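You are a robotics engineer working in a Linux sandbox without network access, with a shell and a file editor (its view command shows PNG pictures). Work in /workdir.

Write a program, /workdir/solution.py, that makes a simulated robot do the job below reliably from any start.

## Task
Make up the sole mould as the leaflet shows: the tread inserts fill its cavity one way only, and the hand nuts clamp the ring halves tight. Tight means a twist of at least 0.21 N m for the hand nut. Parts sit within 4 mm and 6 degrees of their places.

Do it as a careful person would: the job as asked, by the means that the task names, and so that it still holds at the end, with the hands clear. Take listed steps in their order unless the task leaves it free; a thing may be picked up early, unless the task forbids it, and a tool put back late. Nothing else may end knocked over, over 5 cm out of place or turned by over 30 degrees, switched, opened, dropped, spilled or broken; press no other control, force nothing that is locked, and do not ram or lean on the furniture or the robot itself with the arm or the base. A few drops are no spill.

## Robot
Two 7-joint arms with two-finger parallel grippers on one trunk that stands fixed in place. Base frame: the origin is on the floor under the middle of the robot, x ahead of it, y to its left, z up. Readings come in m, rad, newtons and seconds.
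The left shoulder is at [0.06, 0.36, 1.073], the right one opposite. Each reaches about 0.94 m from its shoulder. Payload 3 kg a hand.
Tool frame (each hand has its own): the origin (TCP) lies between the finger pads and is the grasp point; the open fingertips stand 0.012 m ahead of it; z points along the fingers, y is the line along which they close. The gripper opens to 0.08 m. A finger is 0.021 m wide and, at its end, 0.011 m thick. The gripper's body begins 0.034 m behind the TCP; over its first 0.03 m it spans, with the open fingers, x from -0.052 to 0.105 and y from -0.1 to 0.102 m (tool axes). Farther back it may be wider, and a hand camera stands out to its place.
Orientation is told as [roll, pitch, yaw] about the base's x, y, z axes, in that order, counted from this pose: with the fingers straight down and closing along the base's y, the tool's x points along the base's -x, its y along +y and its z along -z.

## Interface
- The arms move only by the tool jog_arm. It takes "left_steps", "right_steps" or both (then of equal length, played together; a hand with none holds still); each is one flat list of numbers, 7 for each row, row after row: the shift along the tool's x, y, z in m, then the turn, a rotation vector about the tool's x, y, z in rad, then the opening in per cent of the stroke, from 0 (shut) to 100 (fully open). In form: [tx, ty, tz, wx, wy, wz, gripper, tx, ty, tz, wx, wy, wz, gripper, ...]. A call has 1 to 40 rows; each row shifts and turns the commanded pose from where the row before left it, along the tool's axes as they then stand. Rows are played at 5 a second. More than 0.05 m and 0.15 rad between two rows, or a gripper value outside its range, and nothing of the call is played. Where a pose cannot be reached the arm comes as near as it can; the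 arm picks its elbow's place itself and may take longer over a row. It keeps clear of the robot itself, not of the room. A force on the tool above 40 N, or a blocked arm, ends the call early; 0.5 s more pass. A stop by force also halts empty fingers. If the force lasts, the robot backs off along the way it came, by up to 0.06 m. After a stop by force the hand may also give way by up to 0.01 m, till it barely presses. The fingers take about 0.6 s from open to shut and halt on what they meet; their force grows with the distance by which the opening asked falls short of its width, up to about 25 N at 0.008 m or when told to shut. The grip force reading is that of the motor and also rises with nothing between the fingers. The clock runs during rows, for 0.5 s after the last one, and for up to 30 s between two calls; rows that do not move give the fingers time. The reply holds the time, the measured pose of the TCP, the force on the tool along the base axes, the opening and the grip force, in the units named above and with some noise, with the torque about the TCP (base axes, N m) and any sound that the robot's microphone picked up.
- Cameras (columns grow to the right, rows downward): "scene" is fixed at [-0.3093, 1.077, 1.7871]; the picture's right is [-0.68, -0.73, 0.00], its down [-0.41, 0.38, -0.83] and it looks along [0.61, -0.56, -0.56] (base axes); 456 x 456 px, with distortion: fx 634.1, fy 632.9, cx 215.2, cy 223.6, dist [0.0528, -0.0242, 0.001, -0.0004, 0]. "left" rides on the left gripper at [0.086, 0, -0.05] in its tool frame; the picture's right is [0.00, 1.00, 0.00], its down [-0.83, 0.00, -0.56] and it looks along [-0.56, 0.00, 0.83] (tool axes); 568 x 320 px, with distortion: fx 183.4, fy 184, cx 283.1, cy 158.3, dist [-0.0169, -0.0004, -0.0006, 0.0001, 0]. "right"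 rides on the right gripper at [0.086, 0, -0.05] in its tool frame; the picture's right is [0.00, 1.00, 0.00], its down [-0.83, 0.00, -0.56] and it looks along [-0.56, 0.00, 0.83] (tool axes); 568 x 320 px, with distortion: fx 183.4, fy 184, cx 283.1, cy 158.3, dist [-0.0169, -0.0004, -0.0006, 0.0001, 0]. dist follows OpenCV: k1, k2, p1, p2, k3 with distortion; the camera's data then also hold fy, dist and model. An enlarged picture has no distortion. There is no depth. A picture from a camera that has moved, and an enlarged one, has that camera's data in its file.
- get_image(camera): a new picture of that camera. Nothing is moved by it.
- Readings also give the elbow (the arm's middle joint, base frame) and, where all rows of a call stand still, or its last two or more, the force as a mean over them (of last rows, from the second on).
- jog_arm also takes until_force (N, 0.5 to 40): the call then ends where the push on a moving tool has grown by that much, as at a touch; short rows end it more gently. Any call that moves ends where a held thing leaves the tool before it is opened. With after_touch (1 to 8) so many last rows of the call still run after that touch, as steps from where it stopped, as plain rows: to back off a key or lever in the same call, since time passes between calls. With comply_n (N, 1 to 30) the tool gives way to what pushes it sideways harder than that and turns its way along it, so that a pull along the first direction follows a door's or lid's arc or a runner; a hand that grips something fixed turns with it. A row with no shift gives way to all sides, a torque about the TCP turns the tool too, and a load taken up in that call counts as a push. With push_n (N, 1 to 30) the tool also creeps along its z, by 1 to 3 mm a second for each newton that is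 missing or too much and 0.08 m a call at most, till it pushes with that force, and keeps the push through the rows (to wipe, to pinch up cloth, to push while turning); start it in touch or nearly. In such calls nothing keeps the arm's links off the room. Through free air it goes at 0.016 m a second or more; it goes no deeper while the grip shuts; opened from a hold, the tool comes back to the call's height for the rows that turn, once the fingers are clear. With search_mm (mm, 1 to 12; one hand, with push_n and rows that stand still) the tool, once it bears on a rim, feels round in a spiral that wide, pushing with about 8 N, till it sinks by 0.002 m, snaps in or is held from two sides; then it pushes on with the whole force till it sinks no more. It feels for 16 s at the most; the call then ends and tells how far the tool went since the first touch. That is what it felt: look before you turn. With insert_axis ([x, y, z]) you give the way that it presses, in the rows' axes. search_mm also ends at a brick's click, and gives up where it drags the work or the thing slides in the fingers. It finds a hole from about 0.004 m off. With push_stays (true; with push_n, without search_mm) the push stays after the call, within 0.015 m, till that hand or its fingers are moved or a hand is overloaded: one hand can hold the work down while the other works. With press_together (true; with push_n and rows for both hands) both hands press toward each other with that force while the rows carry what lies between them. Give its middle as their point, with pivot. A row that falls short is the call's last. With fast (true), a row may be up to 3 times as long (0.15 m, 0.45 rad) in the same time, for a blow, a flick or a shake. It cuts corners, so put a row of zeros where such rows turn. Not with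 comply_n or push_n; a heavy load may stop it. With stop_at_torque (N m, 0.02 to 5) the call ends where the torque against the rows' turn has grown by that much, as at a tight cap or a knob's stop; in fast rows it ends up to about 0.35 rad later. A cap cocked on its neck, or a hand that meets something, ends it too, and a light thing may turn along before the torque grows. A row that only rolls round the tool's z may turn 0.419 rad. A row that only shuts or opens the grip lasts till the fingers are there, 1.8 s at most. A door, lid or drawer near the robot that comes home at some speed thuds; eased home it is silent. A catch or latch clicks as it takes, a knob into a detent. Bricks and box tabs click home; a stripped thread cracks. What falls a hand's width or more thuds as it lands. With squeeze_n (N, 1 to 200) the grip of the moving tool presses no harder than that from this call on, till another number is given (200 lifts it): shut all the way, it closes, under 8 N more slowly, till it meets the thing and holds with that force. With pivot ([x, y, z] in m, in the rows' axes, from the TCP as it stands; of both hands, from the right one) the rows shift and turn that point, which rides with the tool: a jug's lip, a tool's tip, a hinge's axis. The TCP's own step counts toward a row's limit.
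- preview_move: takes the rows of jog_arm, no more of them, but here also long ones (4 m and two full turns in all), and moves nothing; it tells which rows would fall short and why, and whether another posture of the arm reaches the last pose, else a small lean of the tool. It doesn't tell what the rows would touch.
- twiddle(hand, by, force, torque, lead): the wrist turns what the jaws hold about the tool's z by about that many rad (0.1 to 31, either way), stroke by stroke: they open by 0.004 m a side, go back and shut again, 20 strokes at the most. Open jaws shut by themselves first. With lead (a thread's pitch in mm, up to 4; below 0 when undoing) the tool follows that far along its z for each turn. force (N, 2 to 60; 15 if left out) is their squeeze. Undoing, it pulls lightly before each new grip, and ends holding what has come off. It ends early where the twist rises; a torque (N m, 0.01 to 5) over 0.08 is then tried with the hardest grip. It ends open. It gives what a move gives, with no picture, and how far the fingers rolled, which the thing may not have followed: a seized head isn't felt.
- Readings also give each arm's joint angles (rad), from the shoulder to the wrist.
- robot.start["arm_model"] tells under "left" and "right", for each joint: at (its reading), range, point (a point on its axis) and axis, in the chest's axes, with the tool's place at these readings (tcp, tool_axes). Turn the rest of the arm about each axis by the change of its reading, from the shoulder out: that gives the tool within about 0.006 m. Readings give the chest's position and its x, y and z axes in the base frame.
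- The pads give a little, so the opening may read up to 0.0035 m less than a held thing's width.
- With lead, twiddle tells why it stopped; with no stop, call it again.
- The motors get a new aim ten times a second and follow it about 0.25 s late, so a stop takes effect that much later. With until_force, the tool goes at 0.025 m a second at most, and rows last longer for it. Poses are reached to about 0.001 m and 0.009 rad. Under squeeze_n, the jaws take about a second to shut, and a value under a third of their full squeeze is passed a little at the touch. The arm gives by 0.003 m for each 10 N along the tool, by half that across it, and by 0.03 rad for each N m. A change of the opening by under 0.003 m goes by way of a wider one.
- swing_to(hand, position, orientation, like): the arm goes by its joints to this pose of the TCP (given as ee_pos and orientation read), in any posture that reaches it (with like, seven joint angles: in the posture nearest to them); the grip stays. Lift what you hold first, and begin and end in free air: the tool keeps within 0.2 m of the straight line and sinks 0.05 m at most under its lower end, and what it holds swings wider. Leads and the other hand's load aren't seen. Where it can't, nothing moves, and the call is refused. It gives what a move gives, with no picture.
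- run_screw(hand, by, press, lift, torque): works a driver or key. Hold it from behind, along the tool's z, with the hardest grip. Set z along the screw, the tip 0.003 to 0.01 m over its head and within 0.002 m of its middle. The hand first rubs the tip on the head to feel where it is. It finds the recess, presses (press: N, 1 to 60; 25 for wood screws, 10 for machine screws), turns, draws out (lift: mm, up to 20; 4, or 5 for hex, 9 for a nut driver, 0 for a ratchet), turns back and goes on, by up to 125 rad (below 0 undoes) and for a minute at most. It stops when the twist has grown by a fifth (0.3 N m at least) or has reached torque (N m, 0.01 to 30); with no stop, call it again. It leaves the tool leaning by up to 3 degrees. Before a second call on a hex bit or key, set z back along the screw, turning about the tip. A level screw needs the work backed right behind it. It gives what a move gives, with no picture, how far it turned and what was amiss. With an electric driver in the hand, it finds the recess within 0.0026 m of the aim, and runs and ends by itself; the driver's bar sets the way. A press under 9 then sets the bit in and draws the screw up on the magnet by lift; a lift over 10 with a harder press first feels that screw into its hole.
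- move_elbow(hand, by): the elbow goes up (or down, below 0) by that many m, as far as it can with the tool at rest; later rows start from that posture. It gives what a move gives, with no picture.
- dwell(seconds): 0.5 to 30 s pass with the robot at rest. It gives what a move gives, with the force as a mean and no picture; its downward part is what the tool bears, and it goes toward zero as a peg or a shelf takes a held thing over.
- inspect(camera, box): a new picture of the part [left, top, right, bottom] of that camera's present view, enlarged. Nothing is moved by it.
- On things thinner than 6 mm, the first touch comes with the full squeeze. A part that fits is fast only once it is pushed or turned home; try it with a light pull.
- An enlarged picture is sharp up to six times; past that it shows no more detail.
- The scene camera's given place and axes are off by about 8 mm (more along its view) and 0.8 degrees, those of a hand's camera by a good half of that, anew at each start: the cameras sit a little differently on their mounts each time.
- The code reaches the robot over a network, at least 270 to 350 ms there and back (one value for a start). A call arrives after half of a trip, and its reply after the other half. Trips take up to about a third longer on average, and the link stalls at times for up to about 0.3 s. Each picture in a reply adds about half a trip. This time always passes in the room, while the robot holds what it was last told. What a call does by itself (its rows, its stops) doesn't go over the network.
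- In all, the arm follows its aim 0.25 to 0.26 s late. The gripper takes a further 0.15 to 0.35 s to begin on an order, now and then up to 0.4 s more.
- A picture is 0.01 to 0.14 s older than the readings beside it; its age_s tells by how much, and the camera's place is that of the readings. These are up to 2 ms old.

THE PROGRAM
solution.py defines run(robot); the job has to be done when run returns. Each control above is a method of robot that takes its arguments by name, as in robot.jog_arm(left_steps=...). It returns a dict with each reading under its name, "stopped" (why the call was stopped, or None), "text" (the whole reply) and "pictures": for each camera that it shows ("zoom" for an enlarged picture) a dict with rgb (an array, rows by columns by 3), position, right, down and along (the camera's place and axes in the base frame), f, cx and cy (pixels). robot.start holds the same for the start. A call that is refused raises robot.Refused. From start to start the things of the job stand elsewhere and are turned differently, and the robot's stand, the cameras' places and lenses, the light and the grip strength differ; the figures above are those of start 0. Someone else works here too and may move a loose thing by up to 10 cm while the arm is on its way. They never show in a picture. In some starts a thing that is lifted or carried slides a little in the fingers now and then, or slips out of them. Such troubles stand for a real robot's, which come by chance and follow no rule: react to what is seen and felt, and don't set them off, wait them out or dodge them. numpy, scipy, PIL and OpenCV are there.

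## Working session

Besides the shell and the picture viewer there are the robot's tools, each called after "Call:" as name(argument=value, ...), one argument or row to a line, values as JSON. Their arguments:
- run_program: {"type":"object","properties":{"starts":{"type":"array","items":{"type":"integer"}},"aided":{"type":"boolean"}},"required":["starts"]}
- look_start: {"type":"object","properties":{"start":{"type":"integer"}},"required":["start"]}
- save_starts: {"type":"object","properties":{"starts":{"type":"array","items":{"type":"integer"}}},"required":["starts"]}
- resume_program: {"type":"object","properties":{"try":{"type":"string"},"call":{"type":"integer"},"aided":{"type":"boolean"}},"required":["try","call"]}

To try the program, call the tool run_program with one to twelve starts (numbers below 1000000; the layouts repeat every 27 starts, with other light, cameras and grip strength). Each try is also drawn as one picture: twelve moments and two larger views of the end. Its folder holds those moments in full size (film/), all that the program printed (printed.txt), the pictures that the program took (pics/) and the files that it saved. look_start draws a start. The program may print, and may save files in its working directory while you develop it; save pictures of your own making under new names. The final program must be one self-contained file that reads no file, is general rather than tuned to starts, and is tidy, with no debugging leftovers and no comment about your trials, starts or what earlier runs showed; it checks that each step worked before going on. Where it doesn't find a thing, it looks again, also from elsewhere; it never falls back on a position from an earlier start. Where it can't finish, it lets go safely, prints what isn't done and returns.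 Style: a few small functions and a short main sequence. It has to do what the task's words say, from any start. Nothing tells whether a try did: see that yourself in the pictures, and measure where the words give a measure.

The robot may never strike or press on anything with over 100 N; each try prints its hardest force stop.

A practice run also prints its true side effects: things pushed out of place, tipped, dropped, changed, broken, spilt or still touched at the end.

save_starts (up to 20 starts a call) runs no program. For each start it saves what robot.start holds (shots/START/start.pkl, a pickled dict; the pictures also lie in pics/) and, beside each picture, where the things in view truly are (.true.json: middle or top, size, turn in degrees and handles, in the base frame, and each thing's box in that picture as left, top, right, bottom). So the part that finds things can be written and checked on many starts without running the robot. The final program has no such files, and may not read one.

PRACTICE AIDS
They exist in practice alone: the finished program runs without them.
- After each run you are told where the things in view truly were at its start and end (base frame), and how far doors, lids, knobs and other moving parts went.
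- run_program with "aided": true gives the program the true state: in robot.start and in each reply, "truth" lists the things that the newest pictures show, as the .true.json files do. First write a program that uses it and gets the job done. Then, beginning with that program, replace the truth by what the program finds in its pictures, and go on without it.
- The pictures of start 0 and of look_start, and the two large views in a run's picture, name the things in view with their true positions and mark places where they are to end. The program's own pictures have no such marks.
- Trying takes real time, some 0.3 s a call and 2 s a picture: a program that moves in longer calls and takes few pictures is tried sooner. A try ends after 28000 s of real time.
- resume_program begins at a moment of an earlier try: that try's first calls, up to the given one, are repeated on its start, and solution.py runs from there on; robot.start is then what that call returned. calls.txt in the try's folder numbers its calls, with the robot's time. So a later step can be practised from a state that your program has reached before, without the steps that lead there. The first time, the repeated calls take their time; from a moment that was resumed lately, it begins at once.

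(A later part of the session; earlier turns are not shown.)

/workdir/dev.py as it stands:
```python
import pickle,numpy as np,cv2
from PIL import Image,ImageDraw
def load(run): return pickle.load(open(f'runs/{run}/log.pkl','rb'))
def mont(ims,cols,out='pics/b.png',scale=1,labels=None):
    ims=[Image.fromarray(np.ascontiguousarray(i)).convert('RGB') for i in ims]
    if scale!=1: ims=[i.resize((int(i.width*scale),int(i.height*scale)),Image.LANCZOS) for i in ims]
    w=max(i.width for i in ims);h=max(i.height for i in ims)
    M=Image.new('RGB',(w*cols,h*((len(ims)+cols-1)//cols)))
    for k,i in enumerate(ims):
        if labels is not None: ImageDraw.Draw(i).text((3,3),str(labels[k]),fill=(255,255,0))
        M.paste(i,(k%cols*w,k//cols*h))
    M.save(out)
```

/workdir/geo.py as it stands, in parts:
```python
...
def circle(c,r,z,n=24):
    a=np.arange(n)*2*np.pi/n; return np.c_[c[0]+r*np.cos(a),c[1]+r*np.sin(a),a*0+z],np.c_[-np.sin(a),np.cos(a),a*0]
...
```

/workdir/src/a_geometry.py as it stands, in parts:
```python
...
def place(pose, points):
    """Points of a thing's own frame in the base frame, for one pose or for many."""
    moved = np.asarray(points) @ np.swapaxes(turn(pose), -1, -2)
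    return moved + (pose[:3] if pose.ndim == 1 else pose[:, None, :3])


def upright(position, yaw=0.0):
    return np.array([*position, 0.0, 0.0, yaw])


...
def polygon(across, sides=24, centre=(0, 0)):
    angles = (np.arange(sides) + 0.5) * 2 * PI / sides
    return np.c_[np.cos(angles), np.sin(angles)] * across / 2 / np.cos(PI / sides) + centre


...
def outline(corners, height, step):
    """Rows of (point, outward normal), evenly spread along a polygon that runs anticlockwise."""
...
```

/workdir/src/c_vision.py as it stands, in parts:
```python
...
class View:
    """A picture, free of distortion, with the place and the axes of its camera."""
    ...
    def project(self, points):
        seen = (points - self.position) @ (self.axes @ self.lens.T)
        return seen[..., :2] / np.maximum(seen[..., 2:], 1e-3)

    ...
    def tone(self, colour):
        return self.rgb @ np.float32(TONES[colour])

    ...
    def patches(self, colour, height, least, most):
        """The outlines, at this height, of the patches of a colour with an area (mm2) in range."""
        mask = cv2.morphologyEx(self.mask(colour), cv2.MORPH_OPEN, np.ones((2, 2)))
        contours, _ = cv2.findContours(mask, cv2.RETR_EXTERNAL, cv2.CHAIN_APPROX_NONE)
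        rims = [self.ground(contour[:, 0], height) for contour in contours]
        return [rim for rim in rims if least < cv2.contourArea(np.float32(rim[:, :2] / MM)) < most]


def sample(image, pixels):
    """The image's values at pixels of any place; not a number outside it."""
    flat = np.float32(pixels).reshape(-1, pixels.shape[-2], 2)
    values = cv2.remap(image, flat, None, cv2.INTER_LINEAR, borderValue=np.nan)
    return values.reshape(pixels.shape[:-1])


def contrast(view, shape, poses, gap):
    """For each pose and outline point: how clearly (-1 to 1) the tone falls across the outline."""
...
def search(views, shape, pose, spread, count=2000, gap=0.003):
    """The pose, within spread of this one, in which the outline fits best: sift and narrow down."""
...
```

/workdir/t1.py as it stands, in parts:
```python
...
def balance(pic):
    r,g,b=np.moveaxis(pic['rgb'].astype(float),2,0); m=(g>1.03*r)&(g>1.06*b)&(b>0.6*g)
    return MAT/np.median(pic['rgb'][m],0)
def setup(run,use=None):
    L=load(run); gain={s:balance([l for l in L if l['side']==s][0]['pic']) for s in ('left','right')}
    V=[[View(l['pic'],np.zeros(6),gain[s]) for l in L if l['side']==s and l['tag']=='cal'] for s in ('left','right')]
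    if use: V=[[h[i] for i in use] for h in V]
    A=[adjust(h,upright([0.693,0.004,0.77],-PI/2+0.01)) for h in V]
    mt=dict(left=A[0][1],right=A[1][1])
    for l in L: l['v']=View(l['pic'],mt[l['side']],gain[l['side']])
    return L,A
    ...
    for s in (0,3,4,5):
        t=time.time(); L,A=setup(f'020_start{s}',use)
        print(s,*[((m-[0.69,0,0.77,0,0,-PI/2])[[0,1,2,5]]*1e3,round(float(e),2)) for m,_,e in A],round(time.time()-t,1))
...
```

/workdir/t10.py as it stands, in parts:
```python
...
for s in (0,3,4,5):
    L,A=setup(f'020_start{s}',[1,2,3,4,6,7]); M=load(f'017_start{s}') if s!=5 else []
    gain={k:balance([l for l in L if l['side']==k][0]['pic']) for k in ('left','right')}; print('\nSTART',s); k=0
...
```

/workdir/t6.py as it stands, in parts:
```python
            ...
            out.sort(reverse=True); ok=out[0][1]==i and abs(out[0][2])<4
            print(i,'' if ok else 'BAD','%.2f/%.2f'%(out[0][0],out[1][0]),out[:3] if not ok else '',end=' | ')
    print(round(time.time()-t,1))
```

View /workdir/pics/b.png

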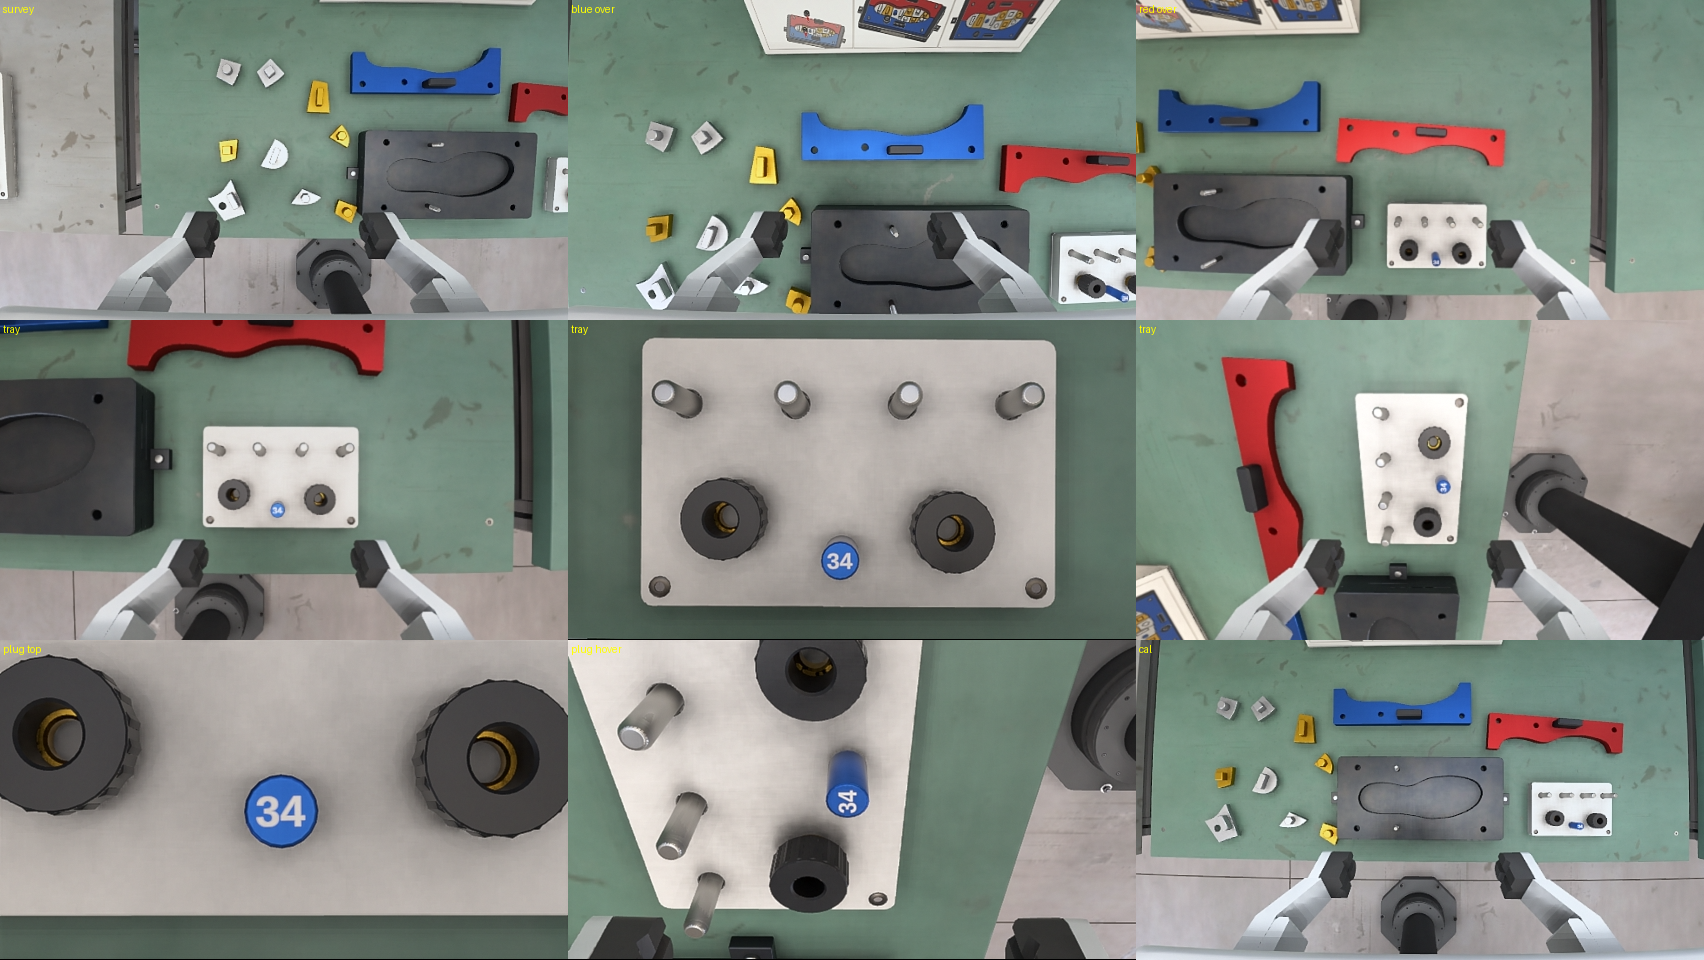

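```bash
cd /workdir && cat runs/*/printed.txt | grep '!!' | sed 's/[0-9.-]\+/N/g' | cut -c1-230 | sort | uniq -c | sort -rn | head -40; head -c 1200 runs/018_start3/calls.txt
```

```text
    527    !! stops so far: N, the hardest at N N
    189    !! left joints allow a turn about the tool's z of: [N, N]
     24    !! strokes: N
     24    !! fingers rolled: N
     19    !! the left tool went since the first touch: [N, N, N]
     19    !! stopped in row N (left hand): the force on the tool changed by as much as was asked; the commanded pose now lies on the row's line, as far along as the tool got
     14    !! stopped in row N (left hand): the force on the tool passed its limit at N N (the readings are from after the stop); the commanded pose is now the measured one
     10    !! stopped in row N (left hand): it sank and bears again, or is held from two sides; the commanded pose is now the measured one
      6    !! stopped: the twist at the wrist rose to the torque asked for
      5    !! the right tool went since the first touch: [N, N, N]
      4 !! stopped in row N (left hand): the force on the tool changed by as much as was asked; the commanded pose now lies on the row's line, as far along as the tool got
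      3    !! stopped in row N (right hand): it sank and bears again, or is held from two sides; the commanded pose is now the measured one
      2    !! the left forearm leant on something, up to N N
      2    !! stopped in row N (left hand): the held thing left the tool; the commanded pose is now the measured one
      1 !! left hand out of reach, approached as far as the arm can: row N (row N: the arm is stretched; short by N m and N rad)
      1    !! stopped: the jaws are shut, and hold nothing
      1    !! stopped: the grip shut on nothing
      1    !! right joints allow a turn about the tool's z of: [N, N]
1 2.3 s jog_arm
2 3.3 s jog_arm
3 9.1 s jog_arm
4 10.1 s jog_arm
5 10.4 s get_image
6 11.6 s jog_arm
7 13.3 s jog_arm
8 14.3 s jog_arm
9 14.7 s get_image
10 16.6 s jog_arm
11 17.6 s jog_arm
12 17.9 s get_image
13 19.1 s jog_arm
14 21.5 s jog_arm
15 22.5 s jog_arm
16 22.8 s get_image
17 24.0 s jog_arm
18 28.6 s jog_arm
19 29.6 s jog_arm
20 30.0 s get_image
21 31.9 s jog_arm
22 33.0 s jog_arm
23 33.3 s get_image
24 34.5 s jog_arm
25 37.9 s jog_arm
26 38.9 s jog_arm
27 39.2 s get_image
28 41.0 s jog_arm
29 42.0 s jog_arm
30 42.4 s get_image
31 43.5 s jog_arm
32 45.9 s jog_arm
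33 47.0 s jog_arm
34 47.3 s get_image
35 48.5 s jog_arm
36 55.7 s jog_arm
37 56.8 s jog_arm
38 57.1 s get_image
```

```bash
cd /workdir && cat > t12.py <<'E'
from t1 import *
ims=[]
for s in (0,3,4,5):
    L,A=setup(f'020_start{s}',[1,2,3,4,6,7]); M=load(f'017_start{s}') if s!=5 else []
    T=[l for l in L+M if l['tag']=='tray']
    for k,l in enumerate(T):
        if 'dist' in l['pic']:
            g=balance(l['pic']); v=View(l['pic'],A[1][1],g); print([ (np.round(r.mean(0),3),len(r)) for r in v.patches('silver',0.756,12000,24000)]); continue
        v=View(l['pic'],A[1][1],g); im=np.uint8(v.rgb.clip(0,255)); print(s,k,end=' ')
        for P,z in ((PILLAR,0.744),(PLUG,0.756),(NUT,0.756)):
            t=time.time()
            G=np.mgrid[0.61:0.73:0.0007,-0.405:-0.225:0.0007].reshape(2,-1).T; poses=np.c_[G,np.full(len(G),z),np.zeros((len(G),3))]
            sc=np.concatenate([contrast(v,P,c,0.0007).mean(1) for c in np.array_split(poses,20)])
            out=[]
            for i in range(6):
                b=poses[sc.argmax()]; s0=sc.max(); sc[np.linalg.norm(poses-b,axis=1)<0.008]=-9
                p,q=fit([v],P,b,(0,1),(0.001,0.001)); out.append('%.2f/%.2f'%(s0,q))
                if i<(4 if P is PILLAR else 1 if P is PLUG else 2):
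                    for u in v.project(place(p,P.edge[:,:3])): cv2.circle(im,(int(u[0]),int(u[1])),1,(255,0,0),-1)
            print(P.name,*out,end=' | ')
        print(); ims.append(im)
mont(ims,3)
E
python3 t12.py
```

```text
[(array([ 0.54, -0.12,  0.76]), 531), (array([ 0.54, -0.47,  0.76]), 914), (array([ 0.67, -0.32,  0.76]), 497)]
0 1 guide pillar 0.66/0.00 0.64/0.00 0.63/0.56 0.54/0.48 0.52/0.00 0.52/0.00 | size plug 1.00/1.00 0.32/0.00 0.32/0.00 0.29/0.31 0.29/0.00 0.28/0.00 | hand nut 0.66/0.79 0.63/0.77 0.33/0.17 0.29/0.13 0.28/0.00 0.26/0.13 | 
[(array([ 0.67, -0.32,  0.76]), 491)]
[(array([ 0.67, -0.32,  0.76]), 375)]
0 4 guide pillar 0.68/0.00 0.55/0.00 0.52/0.00 0.50/0.00 0.50/0.00 0.50/0.44 | size plug 0.92/1.00 0.35/0.00 0.34/0.00 0.29/0.00 0.28/0.29 0.27/0.00 | hand nut 0.60/0.79 0.56/0.76 0.39/0.25 0.38/0.34 0.32/0.14 0.31/0.17 | 
[(array([0.52, 0.01, 0.76]), 424), (array([ 0.67, -0.32,  0.76]), 375)]
0 6 guide pillar 0.50/0.00 0.48/0.00 0.44/0.00 0.41/0.00 0.35/0.00 0.35/0.00 | size plug 0.31/0.00 0.30/0.00 0.28/0.00 0.27/0.00 0.27/0.00 0.25/0.00 | hand nut 0.60/0.79 0.59/0.86 0.27/0.00 0.26/0.14 0.26/0.17 0.25/0.00 | 
[(array([0.52, 0.02, 0.76]), 414), (array([ 0.53, -0.62,  0.76]), 469), (array([ 0.67, -0.32,  0.76]), 371)]
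0 8 guide pillar 0.48/0.00 0.48/0.00 0.46/0.00 0.43/0.00 0.43/0.00 0.38/0.00 | size plug 0.30/0.00 0.30/0.00 0.28/0.00 0.27/0.00 0.27/0.00 0.27/0.00 | hand nut 0.62/0.83 0.42/0.72 0.28/0.00 0.27/0.16 0.27/0.16 0.26/0.00 | 
[(array([ 0.53, -0.12,  0.76]), 567), (array([ 0.54, -0.47,  0.76]), 1021), (array([ 0.67, -0.32,  0.76]), 504)]
3 1 guide pillar 0.71/0.00 0.59/0.48 0.58/0.00 0.56/0.00 0.55/0.60 0.55/0.00 | size plug 1.00/1.00 0.40/0.00 0.38/0.00 0.38/0.00 0.37/0.00 0.35/0.31 | hand nut 0.71/0.75 0.62/0.79 0.39/0.20 0.37/0.20 0.35/0.15 0.31/0.00 | 
[(array([ 0.93, -0.16,  0.76]), 790), (array([ 0.67, -0.32,  0.76]), 492)]
[(array([ 0.67, -0.32,  0.76]), 375)]
3 4 guide pillar 0.68/0.00 0.66/0.00 0.64/0.00 0.55/0.00 0.48/0.00 0.48/0.00 | size plug 0.95/1.00 0.36/0.00 0.35/0.00 0.34/0.00 0.31/0.00 0.31/0.31 | hand nut 0.66/0.83 0.49/0.71 0.41/0.38 0.39/0.26 0.35/0.22 0.31/0.17 | 
[(array([ 0.67, -0.32,  0.76]), 377)]
3 6 guide pillar 0.53/0.00 0.45/0.00 0.44/0.00 0.44/0.00 0.37/0.00 0.36/0.00 | size plug 0.38/0.00 0.34/0.00 0.34/0.00 0.30/0.00 0.30/0.00 0.30/0.00 | hand nut 0.70/0.84 0.51/0.75 0.31/0.23 0.29/0.00 0.27/0.10 0.25/0.00 | 
[(array([ 0.67, -0.32,  0.76]), 377)]
3 8 guide pillar 0.51/0.00 0.46/0.00 0.45/0.00 0.44/0.00 0.35/0.00 0.34/0.00 | size plug 0.36/0.00 0.32/0.00 0.32/0.00 0.31/0.00 0.29/0.00 0.28/0.00 | hand nut 0.50/0.78 0.26/0.00 0.25/0.00 0.24/0.00 0.23/0.00 0.23/0.00 | 
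[(array([ 0.54, -0.46,  0.76]), 959), (array([ 0.67, -0.32,  0.76]), 526)]
4 1 guide pillar 0.69/0.00 0.58/0.00 0.54/0.00 0.52/0.00 0.51/0.00 0.51/0.00 | size plug 1.00/1.00 0.43/0.29 0.39/0.00 0.36/0.00 0.31/0.00 0.31/0.00 | hand nut 0.72/0.82 0.66/0.77 0.32/0.15 0.30/0.00 0.30/0.13 0.27/0.14 | 
[(array([ 0.93, -0.13,  0.76]), 554), (array([ 0.47, -0.15,  0.76]), 704), (array([ 0.67, -0.32,  0.76]), 527)]
[(array([ 0.51, -0.04,  0.76]), 541), (array([ 0.67, -0.32,  0.76]), 394)]
4 4 guide pillar 0.65/0.00 0.62/0.56 0.61/0.00 0.58/0.00 0.56/0.40 0.56/0.00 | size plug 0.98/1.00 0.38/0.29 0.36/0.29 0.36/0.00 0.29/0.00 0.28/0.00 | hand nut 0.64/0.82 0.64/0.83 0.38/0.23 0.34/0.29 0.31/0.15 0.28/0.16 | 
[(array([ 0.67, -0.32,  0.76]), 396)]
4 6 guide pillar 0.59/0.00 0.52/0.00 0.51/0.00 0.45/0.00 0.45/0.00 0.34/0.00 | size plug 0.39/0.00 0.34/0.00 0.33/0.00 0.32/0.00 0.29/0.00 0.28/0.00 | hand nut 0.68/0.83 0.65/0.83 0.26/0.00 0.25/0.22 0.25/0.00 0.25/0.14 | 
[(array([ 0.67, -0.32,  0.76]), 397)]
4 8 guide pillar 0.58/0.00 0.48/0.00 0.47/0.00 0.47/0.00 0.45/0.00 0.36/0.00 | size plug 0.38/0.29 0.34/0.00 0.32/0.00 0.32/0.00 0.29/0.00 0.28/0.00 | hand nut 0.67/0.83 0.25/0.14 0.24/0.00 0.23/0.00 0.22/0.00 0.22/0.00 | 
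[(array([ 0.54, -0.46,  0.76]), 929), (array([ 0.67, -0.32,  0.76]), 607)]
5 1 guide pillar 0.67/0.00 0.64/0.00 0.57/0.00 0.53/0.52 0.53/0.00 0.53/0.56 | size plug 1.00/0.81 0.42/0.29 0.41/0.00 0.38/0.00 0.38/0.29 0.37/0.00 | hand nut 0.79/0.79 0.72/0.83 0.36/0.17 0.34/0.16 0.32/0.00 0.31/0.00 | 
[(array([ 0.93, -0.13,  0.76]), 559), (array([ 0.66, -0.33,  0.76]), 608)]
```

View /workdir/pics/b.png

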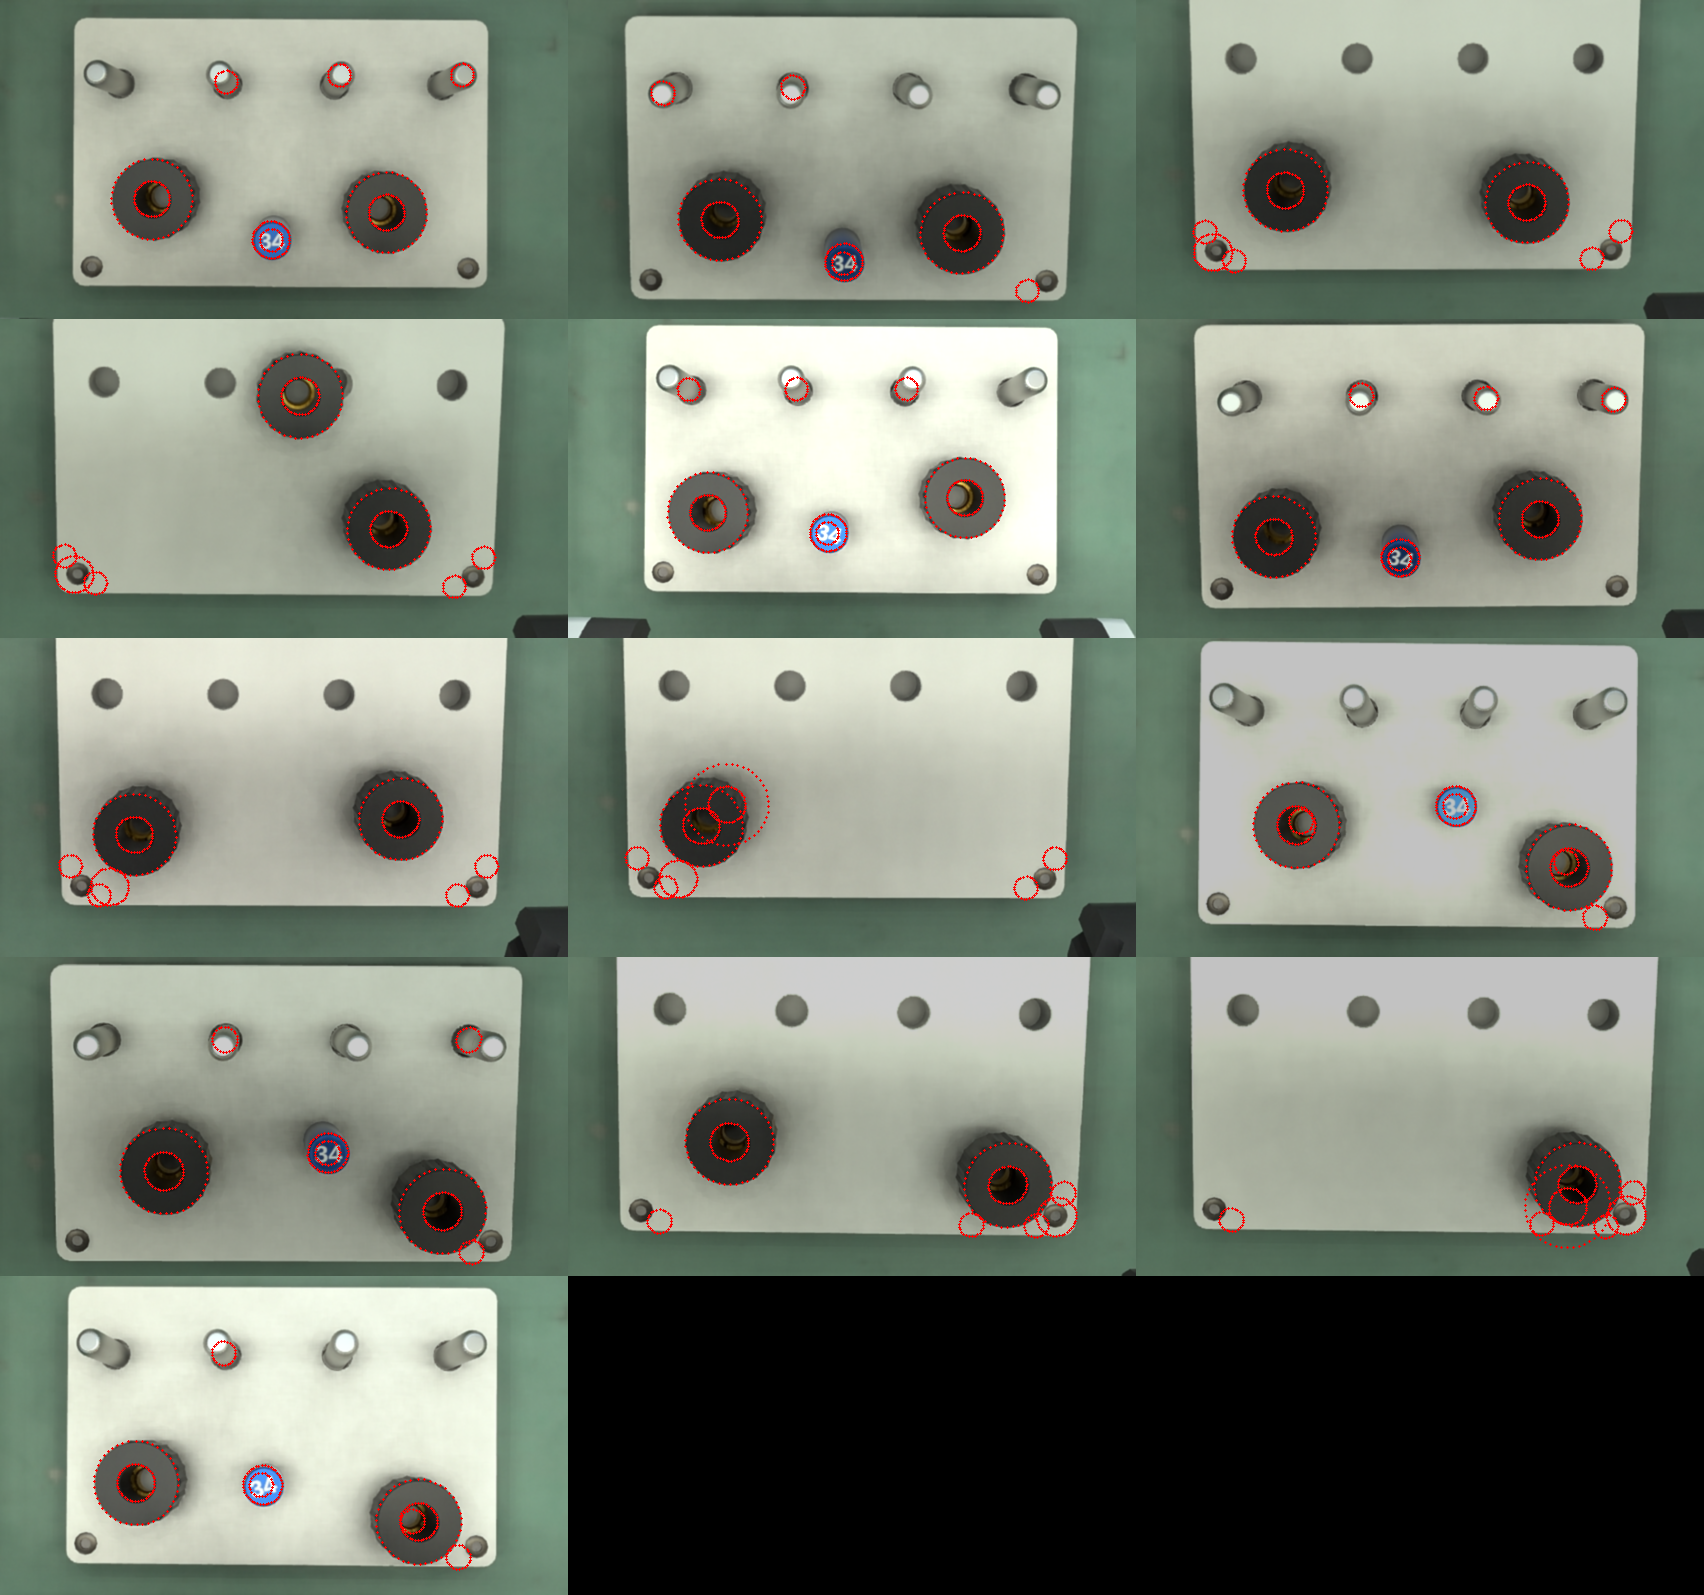

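```bash
cd /workdir && cat > t13.py <<'E'
from t1 import *
TRAY=Shape('silver',outline(box(170,110),0,4))
prof=[]
for s in (0,3,4,5):
    L,A=setup(f'020_start{s}',[1,2,3,4,6,7]); M=load(f'017_start{s}') if s!=5 else []
    T=[l for l in L+M if l['tag']=='tray'][:5]
    for k,l in enumerate(T):
        if 'dist' in l['pic']: g=balance(l['pic']); continue
        v=View(l['pic'],A[1][1],g)
        p,q=fit([v],TRAY,upright([0.67,-0.315,0.756],-PI/2),FLAT,(0.005,0.002,0.001)); p2,q2=fit([v],TRAY,p,(0,1,2,5))
        print(s,k,(p-[0.67,-0.315,0.756,0,0,-PI/2])[[0,1,5]]*1e3,round(q,2),'z',round((p2[2]-p[2])*1e3,1),end=' ')
        for d in (7.2,):
          P=PILLAR._replace(edge=outline(polygon(d),38,0.6))
          for X in (-66,-22,22,66):
            c=upright(place(p,np.array([X,28,-12])*MM)); b=search([v],P,c,[.0012,.0012,0,0,0,0],200,0.0008); b,qq=fit([v],P,b,(0,1),(0.0006,))
            print(((b-c)[:2]*1e3).round(1),round(qq,2),end=' ')
            prof.append([np.nanmean(sample(v.tone('silver'),v.project(place(b,outline(polygon(dd),38,0.5)[:,:3]))[None])) for dd in np.arange(4,14,1.)])
        print()
print(np.round(np.mean(prof,0)))
E
python3 t13.py; python3 t10.py | tr '|' '\n' | grep -E 'plug|nut|START'
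```

```text
0 1 [ 1.09 -0.14 -3.73] 0.73 z -1.3 [-0.8 -0.3] 0.82 [-0.7  0.1] 0.76 [-0.6  0.9] 0.84 [-0.4  1.1] 0.82 
0 4 [ 0.39  0.18 -1.71] 0.77 z -1.5 [ 0.7 -0.8] 0.71 [ 0.8 -0.6] 0.47 [0.  0.3] 0.61 [-0.   0.4] 0.79 
3 1 [ 0.68  0.07 -2.41] 0.8 z -1.0 [-0.6 -0.9] 0.79 [-0.6 -0.6] 0.74 [-0.4  0.1] 0.89 [-0.4  0.3] 0.79 
3 4 [ 0.78 -0.04 -2.95] 0.93 z -1.3 [ 0.6 -0.5] 0.68 [ 0.7 -0.6] 0.61 [-0.2 -0. ] 0.74 [-0.3  0.3] 0.74 
4 1 [ 1.94 -2.57  1.21] 0.46 z -2.0 [-1.2 -0.2] 0.84 [-1.3  0.3] 0.79 [-1.3  1. ] 0.74 [-1.1  1.8] 0.87 
4 4 [-0.03 -0.39 -0.8 ] 0.46 z -2.1 [ 0.4 -1.7] 0.34 [-0.6 -1. ] 0.37 [ 0.9 -0.3] 0.39 [0.7 0.2] 0.5 
5 1 [-0.09  2.78  0.21] 0.46 z -2.1 [ 0.  -2.2] 0.71 [-0.1 -1.5] 0.68 [-0.1 -0.8] 0.71 [0.1 0.1] 0.76 
[208. 202. 178. 136. 106. 117. 147. 162. 166. 169.]
START 0
plug top [ 1.01 -1.25] 1.0 ang 1.2 
 plug hover [-0.15 -2.42] 0.95 ang -0.9 
 plug hover [-0.45 -1.64] 1.0 ang 0.3 
 plug after [-0.08 -1.47] 0.9 ang -0.1 
 nut hover L0.0 [ 2.93 -3.13] 0.0 
 nut hover L0.0 [-1.67 -1.67] 0.66 
START 3
plug top [ 0.24 -1.67] 1.0 ang 0.7 
 plug hover [-0.65 -0.39] 0.95 ang 0.1 
 plug hover [-0.63 -2.63] 0.95 ang 0.8 
 plug after [ 0.16 -0.4 ] 0.95 ang -0.5 
 nut hover L0.0 [-0.8  -3.63] 0.84 
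 nut hover L0.0 [ 1.08 -2.49] 0.7 
START 4
plug top [-1.07 -0.51] 1.0 ang -0.8 
 plug hover [ 0.82 -0.71] 0.95 ang 0.0 
 plug hover [ 0.19 -2.9 ] 0.93 ang -0.3 
 plug after [1.04 0.01] 0.95 ang -0.8 
 nut hover L0.0 [ 1.55 -2.96] 0.84 
 nut hover L0.0 [0.64 0.44] 0.8 
START 5
plug top [ 0.33 -0.85] 1.0 ang 0.6 
 plug hover [1.07 1.61] 0.95 ang -0.3 
```

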